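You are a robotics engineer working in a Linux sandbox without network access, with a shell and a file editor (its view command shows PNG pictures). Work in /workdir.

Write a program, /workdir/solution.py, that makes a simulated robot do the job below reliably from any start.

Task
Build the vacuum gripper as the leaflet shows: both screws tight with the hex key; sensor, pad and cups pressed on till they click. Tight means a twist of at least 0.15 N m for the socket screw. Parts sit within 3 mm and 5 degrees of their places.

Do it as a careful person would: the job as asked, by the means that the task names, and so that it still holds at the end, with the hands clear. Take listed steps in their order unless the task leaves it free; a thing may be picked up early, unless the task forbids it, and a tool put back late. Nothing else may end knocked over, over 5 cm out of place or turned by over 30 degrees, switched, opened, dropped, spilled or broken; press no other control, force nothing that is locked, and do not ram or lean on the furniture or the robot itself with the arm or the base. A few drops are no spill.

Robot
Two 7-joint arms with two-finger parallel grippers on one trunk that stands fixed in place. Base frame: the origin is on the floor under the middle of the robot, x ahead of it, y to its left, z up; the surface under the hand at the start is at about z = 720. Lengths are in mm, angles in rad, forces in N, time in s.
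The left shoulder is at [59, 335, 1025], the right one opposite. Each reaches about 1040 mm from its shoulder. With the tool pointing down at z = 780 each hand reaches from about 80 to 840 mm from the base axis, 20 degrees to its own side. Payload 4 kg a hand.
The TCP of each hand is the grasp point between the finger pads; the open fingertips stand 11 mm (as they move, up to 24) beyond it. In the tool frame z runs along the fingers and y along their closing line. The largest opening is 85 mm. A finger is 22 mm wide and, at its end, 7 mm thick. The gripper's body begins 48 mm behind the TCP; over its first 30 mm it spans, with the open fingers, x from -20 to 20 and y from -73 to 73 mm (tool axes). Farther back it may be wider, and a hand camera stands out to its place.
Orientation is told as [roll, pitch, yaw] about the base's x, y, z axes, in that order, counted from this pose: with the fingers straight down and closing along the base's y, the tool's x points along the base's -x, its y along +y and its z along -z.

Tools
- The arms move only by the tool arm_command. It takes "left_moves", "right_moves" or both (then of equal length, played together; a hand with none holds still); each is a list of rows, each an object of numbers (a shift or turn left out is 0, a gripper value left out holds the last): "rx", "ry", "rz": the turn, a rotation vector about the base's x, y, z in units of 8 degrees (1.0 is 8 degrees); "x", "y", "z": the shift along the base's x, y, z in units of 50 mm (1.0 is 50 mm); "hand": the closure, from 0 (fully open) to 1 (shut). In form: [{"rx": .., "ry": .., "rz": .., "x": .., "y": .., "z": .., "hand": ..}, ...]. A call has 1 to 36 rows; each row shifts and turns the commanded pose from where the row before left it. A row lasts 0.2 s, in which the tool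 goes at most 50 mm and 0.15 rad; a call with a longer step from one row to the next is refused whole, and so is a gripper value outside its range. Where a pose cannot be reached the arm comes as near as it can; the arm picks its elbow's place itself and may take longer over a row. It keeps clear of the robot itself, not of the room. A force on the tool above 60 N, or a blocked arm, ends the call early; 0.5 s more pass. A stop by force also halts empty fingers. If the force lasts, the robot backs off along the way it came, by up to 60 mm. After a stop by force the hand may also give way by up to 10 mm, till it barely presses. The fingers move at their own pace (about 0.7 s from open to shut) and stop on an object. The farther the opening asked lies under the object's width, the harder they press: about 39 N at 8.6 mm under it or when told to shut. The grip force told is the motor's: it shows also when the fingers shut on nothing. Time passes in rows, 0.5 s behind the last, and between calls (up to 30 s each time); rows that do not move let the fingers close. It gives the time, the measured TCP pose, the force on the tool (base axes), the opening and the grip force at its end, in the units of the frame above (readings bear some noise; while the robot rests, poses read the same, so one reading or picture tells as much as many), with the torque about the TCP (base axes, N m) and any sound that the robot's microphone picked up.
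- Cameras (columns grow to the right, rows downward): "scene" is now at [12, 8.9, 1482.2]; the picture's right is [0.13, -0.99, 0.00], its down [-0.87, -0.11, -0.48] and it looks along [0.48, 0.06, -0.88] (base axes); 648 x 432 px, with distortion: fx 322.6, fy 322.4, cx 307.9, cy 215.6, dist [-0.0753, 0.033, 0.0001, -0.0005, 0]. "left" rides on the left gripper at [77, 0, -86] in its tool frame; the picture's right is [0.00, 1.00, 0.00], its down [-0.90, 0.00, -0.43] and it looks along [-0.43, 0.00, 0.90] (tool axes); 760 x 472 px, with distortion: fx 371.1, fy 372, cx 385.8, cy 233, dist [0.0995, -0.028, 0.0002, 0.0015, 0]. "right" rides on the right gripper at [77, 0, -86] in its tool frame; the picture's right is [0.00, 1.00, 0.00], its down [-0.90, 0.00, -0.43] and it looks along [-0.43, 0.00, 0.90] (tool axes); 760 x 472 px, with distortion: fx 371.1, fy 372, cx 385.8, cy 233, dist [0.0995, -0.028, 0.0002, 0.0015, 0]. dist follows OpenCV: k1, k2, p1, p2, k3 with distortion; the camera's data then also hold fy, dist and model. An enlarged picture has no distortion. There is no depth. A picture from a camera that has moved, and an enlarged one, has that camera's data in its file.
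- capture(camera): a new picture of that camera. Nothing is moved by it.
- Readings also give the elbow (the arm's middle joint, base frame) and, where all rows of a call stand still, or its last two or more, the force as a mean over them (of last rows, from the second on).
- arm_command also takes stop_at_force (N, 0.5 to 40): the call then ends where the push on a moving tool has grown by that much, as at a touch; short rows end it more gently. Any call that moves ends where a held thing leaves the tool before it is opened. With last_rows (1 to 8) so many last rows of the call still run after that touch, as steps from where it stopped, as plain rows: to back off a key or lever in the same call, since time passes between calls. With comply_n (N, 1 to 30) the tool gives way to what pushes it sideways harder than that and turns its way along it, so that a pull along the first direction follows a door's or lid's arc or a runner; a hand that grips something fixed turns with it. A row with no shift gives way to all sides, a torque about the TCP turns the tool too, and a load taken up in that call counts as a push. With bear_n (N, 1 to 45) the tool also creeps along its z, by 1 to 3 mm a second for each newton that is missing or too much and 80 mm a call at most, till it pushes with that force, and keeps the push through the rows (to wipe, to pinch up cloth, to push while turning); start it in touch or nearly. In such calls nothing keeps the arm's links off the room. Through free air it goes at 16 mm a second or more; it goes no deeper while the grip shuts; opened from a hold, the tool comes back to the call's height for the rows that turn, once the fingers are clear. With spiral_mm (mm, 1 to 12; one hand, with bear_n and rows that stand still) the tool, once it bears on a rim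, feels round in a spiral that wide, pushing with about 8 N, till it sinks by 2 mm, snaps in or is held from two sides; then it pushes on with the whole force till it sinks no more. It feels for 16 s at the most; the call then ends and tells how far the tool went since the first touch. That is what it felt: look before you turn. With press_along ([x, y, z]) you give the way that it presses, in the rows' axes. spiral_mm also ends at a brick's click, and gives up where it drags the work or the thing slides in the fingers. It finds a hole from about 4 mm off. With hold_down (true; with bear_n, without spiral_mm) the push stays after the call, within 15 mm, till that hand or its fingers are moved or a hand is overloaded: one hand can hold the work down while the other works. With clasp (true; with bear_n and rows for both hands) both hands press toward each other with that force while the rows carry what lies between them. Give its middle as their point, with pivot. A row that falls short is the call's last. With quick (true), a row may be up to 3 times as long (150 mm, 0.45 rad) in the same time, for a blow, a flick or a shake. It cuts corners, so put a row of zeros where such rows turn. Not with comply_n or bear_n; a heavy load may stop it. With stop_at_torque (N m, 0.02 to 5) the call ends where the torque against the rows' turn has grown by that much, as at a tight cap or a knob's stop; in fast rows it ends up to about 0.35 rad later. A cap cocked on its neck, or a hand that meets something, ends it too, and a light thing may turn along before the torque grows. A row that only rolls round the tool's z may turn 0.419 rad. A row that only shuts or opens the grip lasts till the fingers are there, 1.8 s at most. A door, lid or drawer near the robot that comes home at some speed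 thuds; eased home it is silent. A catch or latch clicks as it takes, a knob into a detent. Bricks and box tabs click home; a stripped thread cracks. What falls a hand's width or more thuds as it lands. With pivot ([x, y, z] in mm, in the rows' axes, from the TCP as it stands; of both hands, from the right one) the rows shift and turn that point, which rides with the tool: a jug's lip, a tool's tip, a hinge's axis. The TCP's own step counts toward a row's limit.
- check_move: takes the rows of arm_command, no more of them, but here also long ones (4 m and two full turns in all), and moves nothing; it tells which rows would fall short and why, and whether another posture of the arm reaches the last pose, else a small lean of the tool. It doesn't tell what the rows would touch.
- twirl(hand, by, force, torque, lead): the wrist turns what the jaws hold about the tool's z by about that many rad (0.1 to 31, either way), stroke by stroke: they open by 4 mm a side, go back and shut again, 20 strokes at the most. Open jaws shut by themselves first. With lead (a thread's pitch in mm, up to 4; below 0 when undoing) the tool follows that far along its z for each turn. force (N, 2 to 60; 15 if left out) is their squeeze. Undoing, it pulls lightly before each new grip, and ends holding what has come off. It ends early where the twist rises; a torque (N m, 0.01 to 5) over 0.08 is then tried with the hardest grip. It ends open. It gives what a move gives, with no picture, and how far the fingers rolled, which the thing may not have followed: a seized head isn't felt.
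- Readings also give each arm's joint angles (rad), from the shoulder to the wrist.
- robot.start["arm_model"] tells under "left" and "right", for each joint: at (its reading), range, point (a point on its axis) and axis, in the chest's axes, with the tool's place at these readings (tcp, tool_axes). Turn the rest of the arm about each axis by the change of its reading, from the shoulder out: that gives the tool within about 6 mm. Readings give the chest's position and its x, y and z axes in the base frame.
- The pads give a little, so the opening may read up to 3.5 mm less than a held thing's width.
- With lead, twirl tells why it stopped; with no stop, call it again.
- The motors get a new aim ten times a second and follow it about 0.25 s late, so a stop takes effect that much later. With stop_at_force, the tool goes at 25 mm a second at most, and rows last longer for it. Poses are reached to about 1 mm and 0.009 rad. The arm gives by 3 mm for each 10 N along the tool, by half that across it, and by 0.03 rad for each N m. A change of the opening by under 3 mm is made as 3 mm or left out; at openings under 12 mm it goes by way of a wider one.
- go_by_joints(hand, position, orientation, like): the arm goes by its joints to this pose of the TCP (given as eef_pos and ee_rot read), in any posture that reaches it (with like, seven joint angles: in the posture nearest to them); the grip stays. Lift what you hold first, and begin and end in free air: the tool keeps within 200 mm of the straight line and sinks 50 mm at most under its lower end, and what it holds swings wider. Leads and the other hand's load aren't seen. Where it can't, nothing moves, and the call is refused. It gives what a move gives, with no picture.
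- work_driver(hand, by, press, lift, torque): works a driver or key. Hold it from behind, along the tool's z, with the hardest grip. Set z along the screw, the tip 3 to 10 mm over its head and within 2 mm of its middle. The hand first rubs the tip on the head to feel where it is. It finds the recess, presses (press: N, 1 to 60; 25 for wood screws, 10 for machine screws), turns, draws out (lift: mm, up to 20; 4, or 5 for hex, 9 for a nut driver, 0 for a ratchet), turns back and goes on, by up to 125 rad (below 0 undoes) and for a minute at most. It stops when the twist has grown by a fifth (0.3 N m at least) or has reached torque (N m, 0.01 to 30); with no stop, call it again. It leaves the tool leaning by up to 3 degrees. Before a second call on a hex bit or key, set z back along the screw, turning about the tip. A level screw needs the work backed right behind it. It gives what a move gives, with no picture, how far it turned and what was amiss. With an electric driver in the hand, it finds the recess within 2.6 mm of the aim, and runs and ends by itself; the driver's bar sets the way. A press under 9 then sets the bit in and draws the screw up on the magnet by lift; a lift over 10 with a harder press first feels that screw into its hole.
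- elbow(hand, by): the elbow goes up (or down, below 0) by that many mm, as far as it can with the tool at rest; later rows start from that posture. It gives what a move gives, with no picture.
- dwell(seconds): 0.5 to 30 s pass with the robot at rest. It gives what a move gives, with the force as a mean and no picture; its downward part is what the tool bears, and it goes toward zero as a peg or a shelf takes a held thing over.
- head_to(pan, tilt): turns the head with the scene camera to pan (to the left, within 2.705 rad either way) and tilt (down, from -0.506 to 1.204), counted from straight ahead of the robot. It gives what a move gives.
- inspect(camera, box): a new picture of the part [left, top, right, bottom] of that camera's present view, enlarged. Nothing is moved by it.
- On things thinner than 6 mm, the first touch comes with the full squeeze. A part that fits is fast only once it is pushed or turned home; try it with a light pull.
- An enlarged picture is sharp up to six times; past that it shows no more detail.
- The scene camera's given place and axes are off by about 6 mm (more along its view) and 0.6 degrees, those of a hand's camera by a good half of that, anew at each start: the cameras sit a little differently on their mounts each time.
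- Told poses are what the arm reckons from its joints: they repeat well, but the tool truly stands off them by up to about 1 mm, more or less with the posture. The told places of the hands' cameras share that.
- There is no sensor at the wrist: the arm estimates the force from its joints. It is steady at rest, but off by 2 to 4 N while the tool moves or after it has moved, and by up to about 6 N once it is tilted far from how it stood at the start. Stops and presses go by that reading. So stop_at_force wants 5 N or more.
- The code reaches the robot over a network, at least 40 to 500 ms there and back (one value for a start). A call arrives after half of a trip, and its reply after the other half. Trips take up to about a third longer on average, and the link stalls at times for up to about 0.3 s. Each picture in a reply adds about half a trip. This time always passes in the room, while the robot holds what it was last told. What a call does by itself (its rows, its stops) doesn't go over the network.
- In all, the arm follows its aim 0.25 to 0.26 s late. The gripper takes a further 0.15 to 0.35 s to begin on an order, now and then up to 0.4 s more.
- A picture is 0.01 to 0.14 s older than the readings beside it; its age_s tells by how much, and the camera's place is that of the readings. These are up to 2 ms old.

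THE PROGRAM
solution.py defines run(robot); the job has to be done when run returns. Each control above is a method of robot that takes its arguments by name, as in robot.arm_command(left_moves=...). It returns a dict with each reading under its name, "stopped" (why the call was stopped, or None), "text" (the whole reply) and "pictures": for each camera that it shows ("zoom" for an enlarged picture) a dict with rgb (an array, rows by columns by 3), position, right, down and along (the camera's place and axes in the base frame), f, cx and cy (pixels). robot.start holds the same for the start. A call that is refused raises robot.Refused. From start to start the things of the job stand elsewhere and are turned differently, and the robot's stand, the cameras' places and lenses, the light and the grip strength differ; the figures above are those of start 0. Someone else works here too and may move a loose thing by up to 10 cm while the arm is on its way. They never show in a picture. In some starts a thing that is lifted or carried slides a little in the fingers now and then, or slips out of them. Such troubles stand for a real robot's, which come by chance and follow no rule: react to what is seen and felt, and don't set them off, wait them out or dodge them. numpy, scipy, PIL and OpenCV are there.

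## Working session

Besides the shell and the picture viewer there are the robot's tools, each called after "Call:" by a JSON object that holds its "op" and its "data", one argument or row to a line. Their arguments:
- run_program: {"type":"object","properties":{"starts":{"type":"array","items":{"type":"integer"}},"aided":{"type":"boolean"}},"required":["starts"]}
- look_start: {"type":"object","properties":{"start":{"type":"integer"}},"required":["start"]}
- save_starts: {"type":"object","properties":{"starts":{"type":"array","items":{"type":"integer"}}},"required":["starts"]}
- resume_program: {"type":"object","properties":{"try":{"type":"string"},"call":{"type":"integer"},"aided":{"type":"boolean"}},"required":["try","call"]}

Start 0 reads:
time_s: 0.0
left_eef_pos: [498.6, 215.6, 980.3]
left_ee_rot: [-0.002, -0.002, 0.0]
left_wrist_force: [0.0, 0.0, 0.0]
left_wrist_torque: [0.0, 0.0, 0.0]
left_opening: 85.0
left_grip_force: 0.1
left_joint angles: [-0.232, 0.506, -0.749, 1.555, 0.358, 1.222, 2.564]
left_elbow: [253.1, 383.0, 1395.0]
right_eef_pos: [489.2, -237.3, 1060.0]
right_ee_rot: [0.0, -0.002, -0.002]
right_wrist_force: [0.0, 0.0, 0.0]
right_wrist_torque: [0.0, 0.0, 0.0]
right_opening: 85.0
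right_grip_force: 0.1
right_joint angles: [-0.478, 0.552, -1.175, 1.412, 0.506, 1.504, 2.468]
right_elbow: [246.9, -437.0, 1386.2]
chest position: [0.1, -0.1, 1024.8]
chest axes: [[1.0, -0.0002, 0.0], [0.0002, 1.0, 0.0], [0.0, 0.0, 1.0]]
head pan, tilt: [0.131, 1.068]
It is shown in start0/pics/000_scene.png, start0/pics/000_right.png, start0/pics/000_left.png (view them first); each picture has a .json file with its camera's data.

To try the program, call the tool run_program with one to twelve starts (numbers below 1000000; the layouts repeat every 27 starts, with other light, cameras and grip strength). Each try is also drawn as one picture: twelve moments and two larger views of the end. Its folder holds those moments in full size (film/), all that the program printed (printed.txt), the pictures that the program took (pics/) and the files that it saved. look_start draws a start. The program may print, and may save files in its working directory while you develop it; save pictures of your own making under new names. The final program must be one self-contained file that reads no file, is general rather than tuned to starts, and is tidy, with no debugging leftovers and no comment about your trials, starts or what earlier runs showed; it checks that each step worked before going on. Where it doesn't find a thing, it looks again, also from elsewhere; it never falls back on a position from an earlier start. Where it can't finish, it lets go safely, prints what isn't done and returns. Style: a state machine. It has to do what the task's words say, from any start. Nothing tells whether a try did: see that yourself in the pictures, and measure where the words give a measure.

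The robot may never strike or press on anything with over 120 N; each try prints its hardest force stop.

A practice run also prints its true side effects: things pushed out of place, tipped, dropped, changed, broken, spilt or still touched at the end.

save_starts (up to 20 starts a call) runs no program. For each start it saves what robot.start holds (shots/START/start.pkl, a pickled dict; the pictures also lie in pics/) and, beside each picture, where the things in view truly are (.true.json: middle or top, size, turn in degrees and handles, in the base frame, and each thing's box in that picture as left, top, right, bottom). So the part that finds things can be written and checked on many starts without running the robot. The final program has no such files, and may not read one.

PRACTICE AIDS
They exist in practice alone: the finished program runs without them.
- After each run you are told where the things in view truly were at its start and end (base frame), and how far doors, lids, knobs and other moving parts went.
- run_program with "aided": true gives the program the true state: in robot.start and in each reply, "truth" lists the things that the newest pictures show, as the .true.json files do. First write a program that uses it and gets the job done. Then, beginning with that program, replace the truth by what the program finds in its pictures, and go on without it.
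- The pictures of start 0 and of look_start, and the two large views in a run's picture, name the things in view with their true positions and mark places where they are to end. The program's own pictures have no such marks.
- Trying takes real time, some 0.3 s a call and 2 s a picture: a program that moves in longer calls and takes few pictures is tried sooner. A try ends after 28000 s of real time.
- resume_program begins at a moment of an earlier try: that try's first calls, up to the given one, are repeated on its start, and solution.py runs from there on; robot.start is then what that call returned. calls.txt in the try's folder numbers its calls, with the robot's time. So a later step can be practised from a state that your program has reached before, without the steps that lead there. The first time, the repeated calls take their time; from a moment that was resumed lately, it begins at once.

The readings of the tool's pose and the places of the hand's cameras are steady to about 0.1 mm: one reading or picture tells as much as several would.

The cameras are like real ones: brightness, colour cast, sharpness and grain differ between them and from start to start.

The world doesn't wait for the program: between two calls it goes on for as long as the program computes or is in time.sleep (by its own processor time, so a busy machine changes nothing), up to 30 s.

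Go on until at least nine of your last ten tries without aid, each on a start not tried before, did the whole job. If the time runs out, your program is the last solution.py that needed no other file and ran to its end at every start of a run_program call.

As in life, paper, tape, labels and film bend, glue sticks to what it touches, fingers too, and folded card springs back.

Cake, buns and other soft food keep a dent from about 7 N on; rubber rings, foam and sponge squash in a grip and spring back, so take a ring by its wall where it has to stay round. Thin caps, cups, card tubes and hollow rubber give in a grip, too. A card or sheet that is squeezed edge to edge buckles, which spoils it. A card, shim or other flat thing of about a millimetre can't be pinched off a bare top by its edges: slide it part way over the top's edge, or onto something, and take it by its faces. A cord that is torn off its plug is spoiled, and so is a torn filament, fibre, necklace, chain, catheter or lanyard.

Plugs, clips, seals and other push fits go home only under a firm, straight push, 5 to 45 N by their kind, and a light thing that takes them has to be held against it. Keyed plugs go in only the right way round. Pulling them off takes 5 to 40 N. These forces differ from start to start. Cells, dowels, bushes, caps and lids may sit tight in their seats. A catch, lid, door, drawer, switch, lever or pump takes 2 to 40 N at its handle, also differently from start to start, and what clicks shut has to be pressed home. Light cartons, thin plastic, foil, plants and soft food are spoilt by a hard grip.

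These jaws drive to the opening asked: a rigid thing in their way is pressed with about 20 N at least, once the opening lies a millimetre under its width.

```bash
cd /workdir; ls -laR . | head -50; cat start0/pics/*.json; nproc; free -g; python3 -c "import cv2, scipy, numpy; print(cv2.__version__, scipy.__version__, numpy.__version__)"
```

```text
.:
total 16
drwxr-xr-x  4 agent agent 4096 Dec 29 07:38 .
drwxr-xr-x 22 root  root  4096 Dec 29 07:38 ..
drwxr-xr-x  2 agent agent 4096 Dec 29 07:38 pics
drwxr-xr-x  3 agent agent 4096 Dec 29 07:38 start0

./pics:
total 8
drwxr-xr-x 2 agent agent 4096 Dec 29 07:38 .
drwxr-xr-x 4 agent agent 4096 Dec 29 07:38 ..

./start0:
total 12
drwxr-xr-x 3 agent agent 4096 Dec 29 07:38 .
drwxr-xr-x 4 agent agent 4096 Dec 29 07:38 ..
drwxr-xr-x 2 agent agent 4096 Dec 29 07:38 pics

./start0/pics:
total 1256
drwxr-xr-x 2 agent agent   4096 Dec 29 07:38 .
drwxr-xr-x 3 agent agent   4096 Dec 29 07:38 ..
-rw-r--r-- 1 agent agent    269 Jan  1  1970 000_left.json
-rw-r--r-- 1 agent agent 398752 Jan  1  1970 000_left.png
-rw-r--r-- 1 agent agent    272 Jan  1  1970 000_right.json
-rw-r--r-- 1 agent agent 522355 Jan  1  1970 000_right.png
-rw-r--r-- 1 agent agent    270 Jan  1  1970 000_scene.json
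-rw-r--r-- 1 agent agent 336474 Jan  1  1970 000_scene.png
{"position": [421.6, 215.5, 1065.9], "right": [-0.0003, 1.0, -0.0016], "down": [0.9019, 0.001, 0.432], "along": [0.432, -0.0013, -0.9019], "f": 371.1, "cx": 385.8, "cy": 233.0, "fy": 372.0, "dist": [0.0995, -0.028, 0.0002, 0.0015, 0], "model": "radial", "age_s": 0.093}{"position": [412.4, -237.6, 1144.8], "right": [0.001, 1.0, -0.0002], "down": [0.9018, -0.0008, 0.4323], "along": [0.4323, -0.0006, -0.9018], "f": 371.1, "cx": 385.8, "cy": 233.0, "fy": 372.0, "dist": [0.0995, -0.028, 0.0002, 0.0015, 0], "model": "radial", "age_s": 0.075}{"position": [12.0, 8.9, 1482.2], "right": [0.1301, -0.9915, 0.0], "down": [-0.8685, -0.1139, -0.4824], "along": [0.4783, 0.0627, -0.876], "f": 322.6, "cx": 307.9, "cy": 215.6, "fy": 322.4, "dist": [-0.0753, 0.033, 0.0001, -0.0005, 0], "model": "radial", "age_s": 0.083}2
               total        used        free      shared  buff/cache   available
Mem:               3           0           3           0           0           3
Swap:              0           0           0
4.12.0 1.16.1 2.3.5
```

View /workdir/start0/pics/000_scene.png

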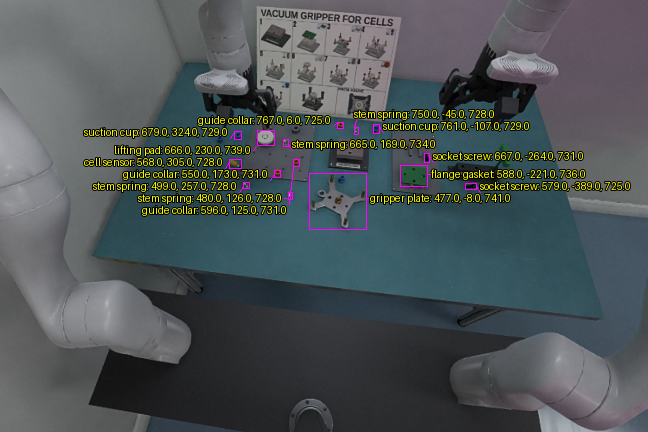

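View /workdir/start0/pics/000_right.png

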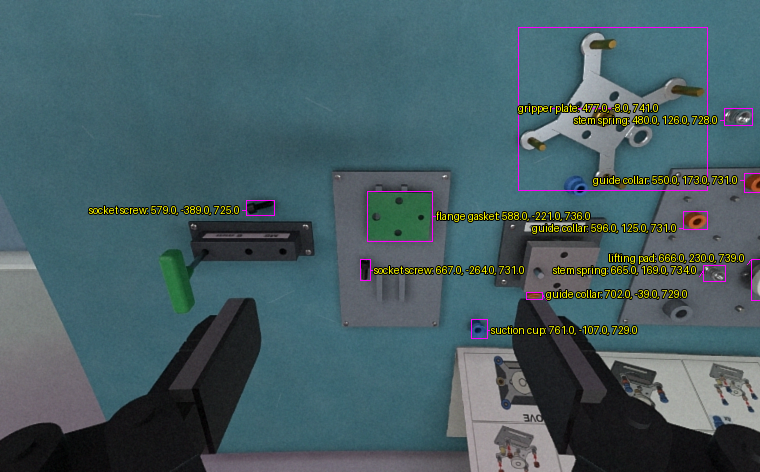

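View /workdir/start0/pics/000_left.png

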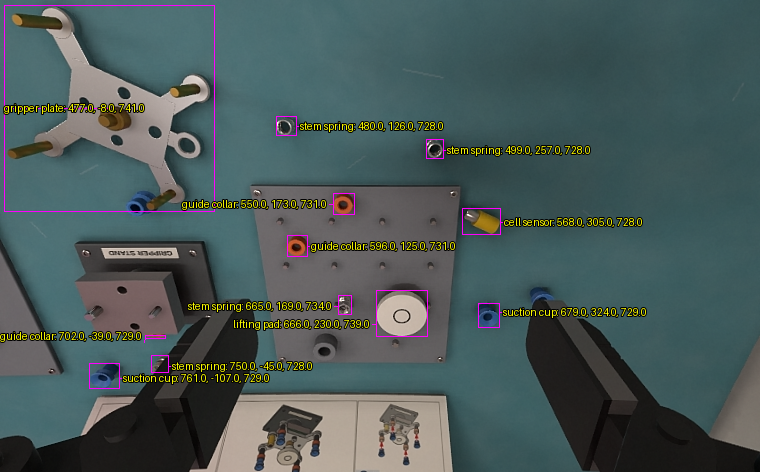

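Call:
{"op": "save_starts", "data": {
  "starts": [0,1,2,3,4,5,6,7,8,9,10,11,12,13,14,15,16,17,18,19]
}}

```text
shots/0: start.pkl, pics/000_scene.true.json, pics/000_right.true.json, pics/000_left.true.json
shots/1: start.pkl, pics/000_scene.true.json, pics/000_right.true.json, pics/000_left.true.json
shots/2: start.pkl, pics/000_scene.true.json, pics/000_right.true.json, pics/000_left.true.json
shots/3: start.pkl, pics/000_scene.true.json, pics/000_right.true.json, pics/000_left.true.json
shots/4: start.pkl, pics/000_scene.true.json, pics/000_right.true.json, pics/000_left.true.json
shots/5: start.pkl, pics/000_scene.true.json, pics/000_right.true.json, pics/000_left.true.json
shots/6: start.pkl, pics/000_scene.true.json, pics/000_right.true.json, pics/000_left.true.json
shots/7: start.pkl, pics/000_scene.true.json, pics/000_right.true.json, pics/000_left.true.json
shots/8: start.pkl, pics/000_scene.true.json, pics/000_right.true.json, pics/000_left.true.json
shots/9: start.pkl, pics/000_scene.true.json, pics/000_right.true.json, pics/000_left.true.json
shots/10: start.pkl, pics/000_scene.true.json, pics/000_right.true.json, pics/000_left.true.json
shots/11: start.pkl, pics/000_scene.true.json, pics/000_right.true.json, pics/000_left.true.json
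shots/12: start.pkl, pics/000_scene.true.json, pics/000_right.true.json, pics/000_left.true.json
shots/13: start.pkl, pics/000_scene.true.json, pics/000_right.true.json, pics/000_left.true.json
shots/14: start.pkl, pics/000_scene.true.json, pics/000_right.true.json, pics/000_left.true.json
shots/15: start.pkl, pics/000_scene.true.json, pics/000_right.true.json, pics/000_left.true.json
shots/16: start.pkl, pics/000_scene.true.json, pics/000_right.true.json, pics/000_left.true.json
shots/17: start.pkl, pics/000_scene.true.json, pics/000_right.true.json, pics/000_left.true.json
shots/18: start.pkl, pics/000_scene.true.json, pics/000_right.true.json, pics/000_left.true.json
shots/19: start.pkl, pics/000_scene.true.json, pics/000_right.true.json, pics/000_left.true.json
```

```bash
cd /workdir; cat > solution.py <<'EOF'
import numpy as np
def run(robot):
    s = robot.start
    print({k:(v if k not in ('pictures',) else list(v.keys())) for k,v in s.items()})
    for box in ([250,0,410,120],[255,15,335,70],[325,15,405,70],[255,50,335,115],[325,50,405,115],[290,100,400,240],[220,110,320,210],[380,110,520,210]):
        r = robot.inspect(camera='scene', box=box)
        p = r['pictures']['zoom']
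        print({k:(v if k!='rgb' else v.shape) for k,v in p.items()})
    print(r.keys(), r['text'])
EOF
```

```text
(no output)
```

Call:
{"op": "run_program", "data": {
  "starts": [0],
  "aided": true
}}

```text
start 0: the program ran to its end; ended at 2 s after 8 calls; force stops 0; side effects: none; picture: runs/002_start0/film.png
truly, at the start (base frame, mm): flange gasket middle [588.0, -221.0, 736.0], turned -91.0 degrees; gripper plate middle [477.0, -8.0, 741.0], turned 65.0 degrees; stem spring middle [499.0, 257.0, 728.0], turned 112.0 degrees; guide collar middle [550.0, 173.0, 731.0], turned 105.0 degrees; stem spring middle [665.0, 169.0, 734.0], turned 101.0 degrees; guide collar middle [702.0, -39.0, 729.0], turned -108.0 degrees; stem spring middle [480.0, 126.0, 728.0], turned -118.0 degrees; guide collar middle [767.0, 6.0, 725.0], turned -18.0 degrees; stem spring middle [750.0, -45.0, 728.0], turned -100.0 degrees; guide collar middle [596.0, 125.0, 731.0], turned 41.0 degrees; lifting pad middle [666.0, 230.0, 739.0], turned -60.0 degrees; cell sensor middle [568.0, 305.0, 728.0], turned 64.0 degrees; socket screw middle [667.0, -264.0, 731.0], turned 57.0 degrees; socket screw middle [579.0, -389.0, 725.0], turned 104.0 degrees; suction cup middle [761.0, -107.0, 729.0], turned 57.0 degrees; suction cup middle [679.0, 324.0, 729.0], turned 121.0 degrees
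truly, at the end (base frame, mm): flange gasket middle [588.0, -221.0, 736.0], turned -91.0 degrees; gripper plate middle [477.0, -8.0, 741.0], turned 65.0 degrees; stem spring middle [499.0, 257.0, 728.0], turned 112.0 degrees; guide collar middle [550.0, 173.0, 731.0], turned 105.0 degrees; stem spring middle [665.0, 169.0, 734.0], turned 101.0 degrees; guide collar middle [702.0, -39.0, 729.0], turned -108.0 degrees; stem spring middle [480.0, 126.0, 728.0], turned -118.0 degrees; guide collar middle [767.0, 6.0, 725.0], turned -18.0 degrees; stem spring middle [750.0, -45.0, 728.0], turned -100.0 degrees; guide collar middle [596.0, 125.0, 731.0], turned 41.0 degrees; lifting pad middle [666.0, 230.0, 739.0], turned -60.0 degrees; cell sensor middle [568.0, 305.0, 728.0], turned 64.0 degrees; socket screw middle [667.0, -264.0, 731.0], turned 57.0 degrees; socket screw middle [579.0, -389.0, 725.0], turned 104.0 degrees; suction cup middle [761.0, -107.0, 729.0], turned 57.0 degrees; suction cup middle [679.0, 324.0, 729.0], turned 121.0 degrees
], [-0.5206, 0.7039, 0.4832], [-0.7809, -0.6214, 0.0639], [-0.6227, 0.7825, -0.0006], [-0.0017, -0.0005, 1.0]], 'slides': [False, False, False, False, False, False, False], 'tcp': [489.3, -237.1, 35.1], 'tool_axes': [[-1.0, 0.0011, -0.0017], [0.0011, 1.0, 0.0005], [0.0017, 0.0005, -1.0]]}}}
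{'position': array([  12. ,    8.9, 1482.2]), 'right': array([ 0.1303, -0.9915,  0.    ]), 'down': array([-0.8685, -0.1141, -0.4824]), 'along': array([ 0.4783,  0.0628, -0.876 ]), 'f': 1110.1, 'cx': 244.7, 'cy': 767.7, 'age_s': 0.089, 'rgb': (436, 648, 3)}
{'position': array([  12. ,    8.9, 1482.2]), 'right': array([ 0.1303, -0.9915,  0.    ]), 'down': array([-0.8685, -0.1141, -0.4824]), 'along': array([ 0.4783,  0.0628, -0.876 ]), 'f': 2410.8, 'cx': 422.7, 'cy': 1540.8, 'age_s': 0.096, 'rgb': (436, 648, 3)}
{'position': array([  12. ,    8.9, 1482.2]), 'right': array([ 0.1303, -0.9915,  0.    ]), 'down': array([-0.8685, -0.1141, -0.4824]), 'along': array([ 0.4783,  0.0628, -0.876 ]), 'f': 2381.8, 'cx': -110.1, 'cy': 1528.2, 'age_s': 0.079, 'rgb': (436, 648, 3)}
{'position': array([  12. ,    8.9, 1482.2]), 'right': array([ 0.1303, -0.9915,  0.    ]), 'down': array([-0.8685, -0.1141, -0.4824]), 'along': array([ 0.4783,  0.0628, -0.876 ]), 'f': 2081.8, 'cx': 408.7, 'cy': 1090.6, 'age_s': 0.085, 'rgb': (436, 648, 3)}
{'position': array([  12. ,    8.9, 1482.2]), 'right': array([ 0.1303, -0.9915,  0.    ]), 'down': array([-0.8685, -0.1141, -0.4824]), 'along': array([ 0.4783,  0.0628, -0.876 ]), 'f': 2060.1, 'cx': -48.9, 'cy': 1083.8, 'age_s': 0.092, 'rgb': (436, 648, 3)}
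{'position': array([  12. ,    8.9, 1482.2]), 'right': array([ 0.1303, -0.9915,  0.    ]), 'down': array([-0.8685, -0.1141, -0.4824]), 'along': array([ 0.4783,  0.0628, -0.876 ]), 'f': 990.8, 'cx': 207.9, 'cy': 360.7, 'age_s': 0.088, 'rgb': (436, 648, 3)}
{'position': array([  12. ,    8.9, 1482.2]), 'right': array([ 0.1303, -0.9915,  0.    ]), 'down': array([-0.8685, -0.1141, -0.4824]), 'along': array([ 0.4783,  0.0628, -0.876 ]), 'f': 1387.8, 'cx': 488.9, 'cy': 460.2, 'age_s': 0.105, 'rgb': (436, 648, 3)}
{'position': array([  12. ,    8.9, 1482.2]), 'right': array([ 0.1303, -0.9915,  0.    ]), 'down': array([-0.8685, -0.1141, -0.4824]), 'along': array([ 0.4783,  0.0628, -0.876 ]), 'f': 1357.0, 'cx': -290.0, 'cy': 459.7, 'age_s': 0.078, 'rgb': (436, 648, 3)}
dict_keys(['stopped', 'text', '4.21 times; it has an f, cx and cy of its own', 'truth', 'pictures']) 4.21 times; it has an f, cx and cy of its own
```

```bash
cd /workdir; ls -R runs/002_start0; cat runs/002_start0/printed.txt | cut -c1-9000 | head -20; cat shots/0/pics/000_scene.true.json
```

```text
runs/002_start0:
calls.txt
film
film.png
pics
printed.txt
solution.py

runs/002_start0/film:
00_0s.png
01_0s.png
02_0s.png
03_0s.png
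04_0s.png
05_0s.png
06_2s.png
07_2s.png
08_2s.png
09_2s.png
10_2s.png
11_2s.png

runs/002_start0/pics:
000_left.json
000_left.png
000_right.json
000_right.png
000_scene.json
000_scene.png
001_zoom.json
001_zoom.png
002_zoom.json
002_zoom.png
003_zoom.json
003_zoom.png
004_zoom.json
004_zoom.png
005_zoom.json
005_zoom.png
006_zoom.json
006_zoom.png
007_zoom.json
007_zoom.png
008_zoom.json
008_zoom.png
{'stopped': None, 'text': 'time_s: 0.0\nleft_eef_pos: [498.6, 215.6, 980.3]\nleft_ee_rot: [-0.002, -0.002, 0.0]\nleft_wrist_force: [0.0, 0.0, 0.0]\nleft_wrist_torque: [0.0, 0.0, 0.0]\nleft_opening: 85.0\nleft_grip_force: 0.1\nleft_joint angles: [-0.232, 0.506, -0.749, 1.555, 0.358, 1.222, 2.564]\nleft_elbow: [253.1, 383.0, 1395.0]\nright_eef_pos: [489.2, -237.3, 1060.0]\nright_ee_rot: [0.0, -0.002, -0.002]\nright_wrist_force: [0.0, 0.0, 0.0]\nright_wrist_torque: [0.0, 0.0, 0.0]\nright_opening: 85.0\nright_grip_force: 0.1\nright_joint angles: [-0.478, 0.552, -1.175, 1.412, 0.506, 1.504, 2.468]\nright_elbow: [246.9, -437.0, 1386.2]\nchest position: [0.1, -0.1, 1024.8]\nchest axes: [[1.0, -0.0002, 0.0], [0.0002, 1.0, 0.0], [0.0, 0.0, 1.0]]\nhead pan, tilt: [0.131, 1.068]', 'time_s': 0.0, 'left_eef_pos': [498.6, 215.6, 980.3], 'left_ee_rot': [-0.002, -0.002, 0.0], 'left_wrist_force': [0.0, 0.0, 0.0], 'left_wrist_torque': [0.0, 0.0, 0.0], 'left_opening': 85.0, 'left_grip_force': 0.1, 'left_joint angles': [-0.232, 0.506, -0.749, 1.555, 0.358, 1.222, 2.564], 'left_elbow': [253.1, 383.0, 1395.0], 'right_eef_pos': [489.2, -237.3, 1060.0], 'right_ee_rot': [0.0, -0.002, -0.002], 'right_wrist_force': [0.0, 0.0, 0.0], 'right_wrist_torque': [0.0, 0.0, 0.0], 'right_opening': 85.0, 'right_grip_force': 0.1, 'right_joint angles': [-0.478, 0.552, -1.175, 1.412, 0.506, 1.504, 2.468], 'right_elbow':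 [246.9, -437.0, 1386.2], 'chest position': [0.1, -0.1, 1024.8], 'chest axes': [[1.0, -0.0002, 0.0], [0.0002, 1.0, 0.0], [0.0, 0.0, 1.0]], 'head pan, tilt': [0.131, 1.068], 'truth': [{'name': 'flange gasket', 'centre': [588.0, -221.0, 736.0], 'size': [76.0, 62.0, 4.0], 'yaw': -91.0, 'tilt': 0, 'foot_top_z': [734.0, 738.0]}, {'name': 'gripper plate', 'centre': [477.0, -8.0, 741.0], 'size': [126.0, 122.0, 41.0], 'yaw': 65.0, 'tilt': 0, 'foot_top_z': [720.0, 761.0]}, {'name': 'stem spring', 'centre': [499.0, 257.0, 728.0], 'size': [14.0, 14.0, 16.0], 'yaw': 112.0, 'tilt': 0, 'foot_top_z': [720.0, 736.0]}, {'name': 'guide collar', 'centre': [550.0, 173.0, 731.0], 'size': [18.0, 18.0, 10.0], 'yaw': 105.0, 'tilt': 0, 'foot_top_z': [726.0, 736.0]}, {'name': 'stem spring', 'centre': [665.0, 169.0, 734.0], 'size': [14.0, 14.0, 16.0], 'yaw': 101.0, 'tilt': 0, 'foot_top_z': [726.0, 742.0]}, {'name': 'guide collar', 'centre': [702.0, -39.0, 729.0], 'size': [18.0, 18.0, 10.0], 'yaw': -108.0, 'tilt': 36, 'foot_top_z': [718.0, 740.0]}, {'name': 'stem spring', 'centre': [480.0, 126.0, 728.0], 'size': [14.0, 14.0, 16.0], 'yaw': -118.0, 'tilt': 0, 'foot_top_z': [720.0, 736.0]}, {'name': 'guide collar', 'centre': [767.0, 6.0, 725.0], 'size': [18.0, 18.0, 10.0], 'yaw': -18.0, 'tilt': 0, 'foot_top_z': [720.0, 730.0]}, {'name': 'stem spring', 'centre': [750.0, -45.0, 728.0], 'size': [14.0, 14.0, 16.0], 'yaw': -100.0, 'tilt': 0, 'foot_top_z': [720.0, 736.0]}, {'name': 'guide collar', 'centre': [596.0, 125.0, 731.0], 'size': [18.0, 18.0, 10.0], 'yaw': 41.0, 'tilt': 0, 'foot_top_z': [726.0, 736.0]}, {'name': 'lifting pad', 'centre': [666.0, 230.0, 739.0], 'size': [52.0, 52.0, 27.0], 'yaw': -60.0, 'tilt': 0, 'foot_top_z': [726.0, 753.0]}, {'name': 'cell sensor', 'centre': [568.0, 305.0, 728.0], 'size':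 [16.0, 16.0, 34.0], 'yaw': 64.0, 'tilt': 90, 'foot_top_z': [720.0, 736.0]}, {'name': 'socket screw', 'centre': [667.0, -264.0, 731.0], 'size': [13.0, 13.0, 30.0], 'yaw': 57.0, 'tilt': 81, 'foot_top_z': [721.0, 741.0]}, {'name': 'socket screw', 'centre': [579.0, -389.0, 725.0], 'size': [13.0, 13.0, 30.0], 'yaw': 104.0, 'tilt': 81, 'foot_top_z': [717.0, 734.0]}, {'name': 'suction cup', 'centre': [761.0, -107.0, 729.0], 'size': [21.0, 20.0, 19.0], 'yaw': 57.0, 'tilt': 0, 'foot_top_z': [720.0, 739.0]}, {'name': 'suction cup', 'centre': [679.0, 324.0, 729.0], 'size': [21.0, 20.0, 19.0], 'yaw': 121.0, 'tilt': 0, 'foot_top_z': [720.0, 739.0]}], 'pictures': ['scene', 'right', 'left'], 'arm_model': {'left': {'at': [-0.23195, 0.50667, -0.74805, 1.55422, 0.35867, 1.22086, 2.56459], 'range': [[-3.05433, 3.05433], [-2.19911, 2.19911], [-3.05433, 3.05433], [0.03491, 2.53073], [-3.05433, 3.05433], [-2.04204, 2.04204], [-3.05433, 3.05433]], 'point': [[60.0, 330.0, -128.4], [58.8, 335.2, 0.0], [156.6, 364.9, 184.0], [253.4, 382.9, 370.0], [415.0, 270.6, 301.0], [498.3, 216.2, 264.9], [498.4, 215.8, 97.4]], 'axis': [[0.0, 0.0, -1.0], [-0.2298, 0.9732, 0.0], [0.4722, 0.1115, 0.8744], [0.4104, 0.8501, -0.3301], [0.7878, -0.5128, -0.3412], [0.5455, 0.8381, -0.0001], [0.0014, -0.001, -1.0]], 'slides': [False, False, False, False, False, False, False], 'tcp': [498.6, 215.7, -44.6], 'tool_axes': [[-1.0, 0.0, -0.0014], [0.0, 1.0, -0.001], [0.0014, -0.001, -1.0]]}, 'right': {'at': [-0.47857, 0.551, -1.17548, 1.41145, 0.50597, 1.50517, 2.46824], 'range': [[-3.05433, 3.05433], [-2.19911, 2.19911], [-3.05433, 3.05433], [0.03491, 2.53073], [-3.05433, 3.05433], [-2.04204, 2.04204], [-3.05433, 3.05433]], 'point': [[60.0, -330.0, -128.4], [57.5, -334.8, 0.0], [152.4, -391.2, 179.2], [246.8, -437.4, 361.6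], [406.2, -303.4, 351.3], [488.9, -237.4, 344.6], [489.0, -237.2, 177.1]], 'axis': [[0.0, 0.0, 1.0], [0.4605, 0.8877, 0.0], [-0.4647, 0.2411, -0.852], [-0.5206, 0.7039, 0.4832], [-0.7809, -0.6214, 0.0639], [-0.6227, 0.7825, -0.0006], [-0.0017, -0.0005, 1.0]], 'slides': [False, False, False, False, False, False, False], 'tcp': [489.3, -237.1, 35.1], 'tool_axes': [[-1.0, 0.0011, -0.0017], [0.0011, 1.0, 0.0005], [0.0017, 0.0005, -1.0]]}}}
{'position': array([  12. ,    8.9, 1482.2]), 'right': array([ 0.1303, -0.9915,  0.    ]), 'down': array([-0.8685, -0.1141, -0.4824]), 'along': array([ 0.4783,  0.0628, -0.876 ]), 'f': 1110.1, 'cx': 244.7, 'cy': 767.7, 'age_s': 0.089, 'rgb': (436, 648, 3)}
{'position': array([  12. ,    8.9, 1482.2]), 'right': array([ 0.1303, -0.9915,  0.    ]), 'down': array([-0.8685, -0.1141, -0.4824]), 'along': array([ 0.4783,  0.0628, -0.876 ]), 'f': 2410.8, 'cx': 422.7, 'cy': 1540.8, 'age_s': 0.096, 'rgb': (436, 648, 3)}
{'position': array([  12. ,    8.9, 1482.2]), 'right': array([ 0.1303, -0.9915,  0.    ]), 'down': array([-0.8685, -0.1141, -0.4824]), 'along': array([ 0.4783,  0.0628, -0.876 ]), 'f': 2381.8, 'cx': -110.1, 'cy': 1528.2, 'age_s': 0.079, 'rgb': (436, 648, 3)}
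{'position': array([  12. ,    8.9, 1482.2]), 'right': array([ 0.1303, -0.9915,  0.    ]), 'down': array([-0.8685, -0.1141, -0.4824]), 'along': array([ 0.4783,  0.0628, -0.876 ]), 'f': 2081.8, 'cx': 408.7, 'cy': 1090.6, 'age_s': 0.085, 'rgb': (436, 648, 3)}
{'position': array([  12. ,    8.9, 1482.2]), 'right': array([ 0.1303, -0.9915,  0.    ]), 'down': array([-0.8685, -0.1141, -0.4824]), 'along': array([ 0.4783,  0.0628, -0.876 ]), 'f': 2060.1, 'cx': -48.9, 'cy': 1083.8, 'age_s': 0.092, 'rgb': (436, 648, 3)}
{'position': array([  12. ,    8.9, 1482.2]), 'right': array([ 0.1303, -0.9915,  0.    ]), 'down': array([-0.8685, -0.1141, -0.4824]), 'along': array([ 0.4783,  0.0628, -0.876 ]), 'f': 990.8, 'cx': 207.9, 'cy': 360.7, 'age_s': 0.088, 'rgb': (436, 648, 3)}
{'position': array([  12. ,    8.9, 1482.2]), 'right': array([ 0.1303, -0.9915,  0.    ]), 'down': array([-0.8685, -0.1141, -0.4824]), 'along': array([ 0.4783,  0.0628, -0.876 ]), 'f': 1387.8, 'cx': 488.9, 'cy': 460.2, 'age_s': 0.105, 'rgb': (436, 648, 3)}
{'position': array([  12. ,    8.9, 1482.2]), 'right': array([ 0.1303, -0.9915,  0.    ]), 'down': array([-0.8685, -0.1141, -0.4824]), 'along': array([ 0.4783,  0.0628, -0.876 ]), 'f': 1357.0, 'cx': -290.0, 'cy': 459.7, 'age_s': 0.078, 'rgb': (436, 648, 3)}
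dict_keys(['stopped', 'text', '4.21 times; it has an f, cx and cy of its own', 'truth', 'pictures']) 4.21 times; it has an f, cx and cy of its own
{"time_s": 0.0, "things": [{"name": "flange gasket", "centre": [588.0, -221.0, 736.0], "size": [76.0, 62.0, 4.0], "yaw": -91.0, "tilt": 0, "foot_top_z": [734.0, 738.0], "box": [400, 165, 427, 186]}, {"name": "gripper plate", "centre": [477.0, -8.0, 741.0], "size": [126.0, 122.0, 41.0], "yaw": 65.0, "tilt": 0, "foot_top_z": [720.0, 761.0], "box": [309, 173, 366, 229]}, {"name": "stem spring", "centre": [499.0, 257.0, 728.0], "size": [14.0, 14.0, 16.0], "yaw": 112.0, "tilt": 0, "foot_top_z": [720.0, 736.0], "box": [243, 182, 249, 188]}, {"name": "guide collar", "centre": [550.0, 173.0, 731.0], "size": [18.0, 18.0, 10.0], "yaw": 105.0, "tilt": 0, "foot_top_z": [726.0, 736.0], "box": [274, 170, 280, 177]}, {"name": "stem spring", "centre": [665.0, 169.0, 734.0], "size": [14.0, 14.0, 16.0], "yaw": 101.0, "tilt": 0, "foot_top_z": [726.0, 742.0], "box": [283, 139, 288, 146]}, {"name": "guide collar", "centre": [702.0, -39.0, 729.0], "size": [18.0, 18.0, 10.0], "yaw": -108.0, "tilt": 36, "foot_top_z": [718.0, 740.0]}, {"name": "stem spring", "centre": [480.0, 126.0, 728.0], "size": [14.0, 14.0, 16.0], "yaw": -118.0, "tilt": 0, "foot_top_z": [720.0, 736.0], "box": [288, 192, 292, 199]}, {"name": "guide collar", "centre": [767.0, 6.0, 725.0], "size": [18.0, 18.0, 10.0], "yaw": -18.0, "tilt": 0, "foot_top_z": [720.0, 730.0], "box": [337, 122, 343, 128]}, {"name": "stem spring", "centre": [750.0, -45.0, 728.0], "size": [14.0, 14.0, 16.0], "yaw": -100.0, "tilt": 0, "foot_top_z": [720.0, 736.0], "box": [354, 127, 358, 134]}, {"name": "guide collar", "centre": [596.0, 125.0, 731.0], "size": [18.0, 18.0, 10.0], "yaw": 41.0, "tilt": 0, "foot_top_z":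 [726.0, 736.0], "box": [293, 159, 299, 166]}, {"name": "lifting pad", "centre": [666.0, 230.0, 739.0], "size": [52.0, 52.0, 27.0], "yaw": -60.0, "tilt": 0, "foot_top_z": [726.0, 753.0], "box": [257, 130, 274, 145]}, {"name": "cell sensor", "centre": [568.0, 305.0, 728.0], "size": [16.0, 16.0, 34.0], "yaw": 64.0, "tilt": 90, "foot_top_z": [720.0, 736.0], "box": [229, 159, 241, 168]}, {"name": "socket screw", "centre": [667.0, -264.0, 731.0], "size": [13.0, 13.0, 30.0], "yaw": 57.0, "tilt": 81, "foot_top_z": [721.0, 741.0], "box": [424, 153, 429, 162]}, {"name": "socket screw", "centre": [579.0, -389.0, 725.0], "size": [13.0, 13.0, 30.0], "yaw": 104.0, "tilt": 81, "foot_top_z": [717.0, 734.0], "box": [465, 183, 476, 189]}, {"name": "suction cup", "centre": [761.0, -107.0, 729.0], "size": [21.0, 20.0, 19.0], "yaw": 57.0, "tilt": 0, "foot_top_z": [720.0, 739.0], "box": [373, 124, 379, 133]}, {"name": "suction cup", "centre": [679.0, 324.0, 729.0], "size": [21.0, 20.0, 19.0], "yaw": 121.0, "tilt": 0, "foot_top_z": [720.0, 739.0], "box": [234, 131, 241, 139]}]}
```

View /workdir/runs/002_start0/film.png

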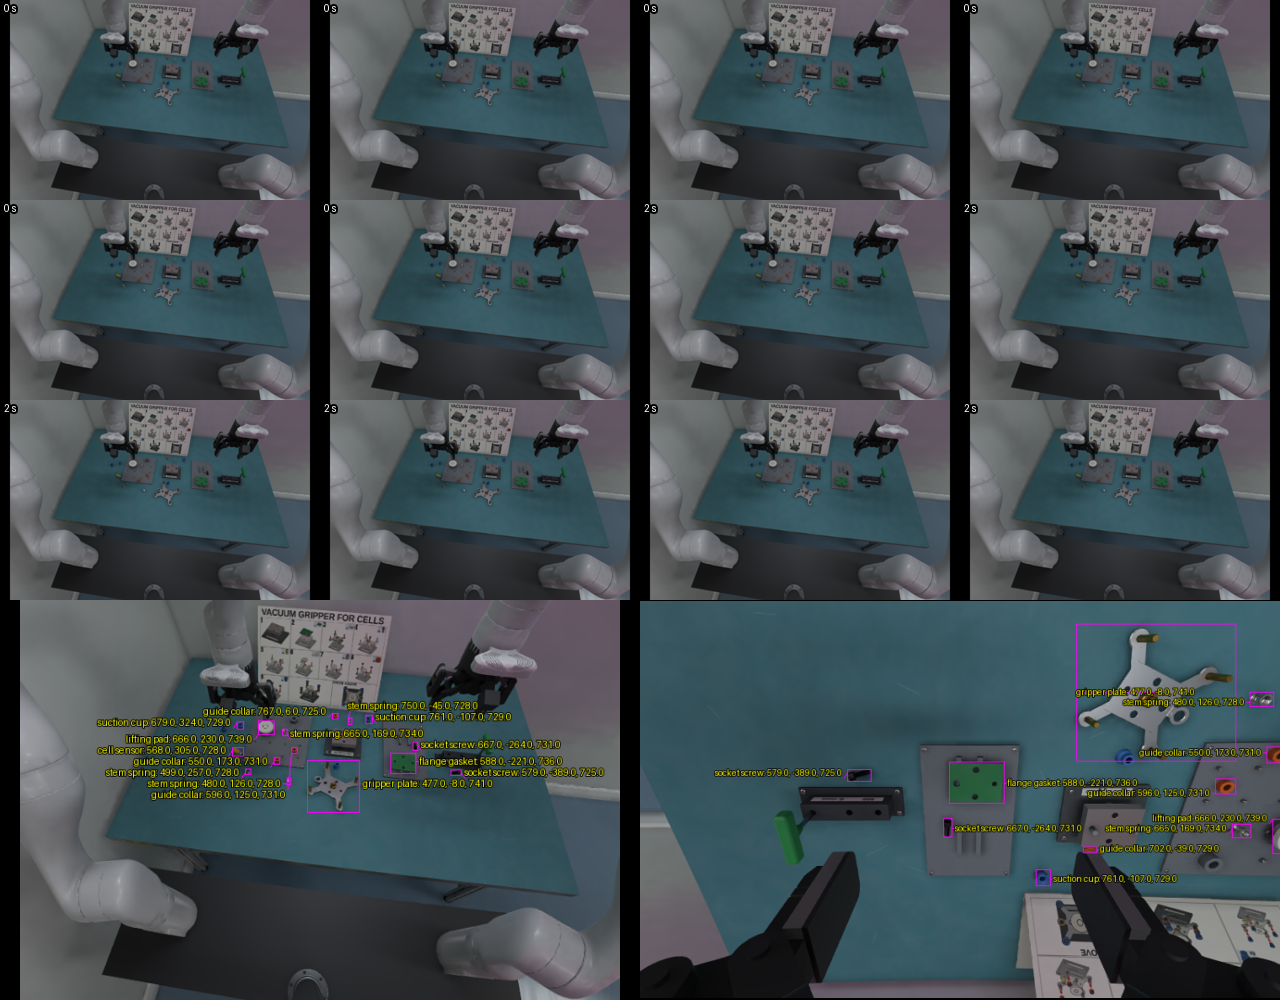

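View /workdir/runs/002_start0/pics/001_zoom.png

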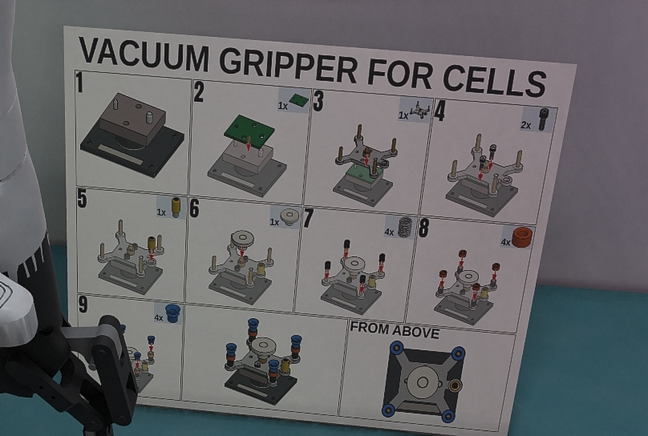

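```bash
cd /workdir; mkdir -p v; cat > mont.py <<'EOF'
import sys, cv2, numpy as np
def mont(files, out, cols=2, scale=1.0, label=True):
    ims=[cv2.imread(f) if isinstance(f,str) else f for f in files]
    ims=[cv2.resize(i,None,fx=scale,fy=scale,interpolation=cv2.INTER_AREA if scale<1 else cv2.INTER_CUBIC) for i in ims]
    h=max(i.shape[0] for i in ims); w=max(i.shape[1] for i in ims)
    rows=(len(ims)+cols-1)//cols
    M=np.zeros((rows*h,cols*w,3),np.uint8)
    for k,i in enumerate(ims):
        M[k//cols*h:k//cols*h+i.shape[0],k%cols*w:k%cols*w+i.shape[1]]=i
        if label and isinstance(files[k],str):
            cv2.putText(M,'/'.join(files[k].split('/')[-3:]).replace('pics/','').replace('.png',''),(k%cols*w+3,k//cols*h+12),cv2.FONT_HERSHEY_SIMPLEX,0.4,(0,255,255),1)
    cv2.imwrite(out,M)
if __name__=='__main__':
    mont(sys.argv[4:],sys.argv[1],int(sys.argv[2]),float(sys.argv[3]))
EOF
python3 mont.py v/a.png 2 1 runs/002_start0/pics/00[2-5]_zoom.png; python3 mont.py v/b.png 2 1 runs/002_start0/pics/00[6-8]_zoom.png
```

```text
(no output)
```

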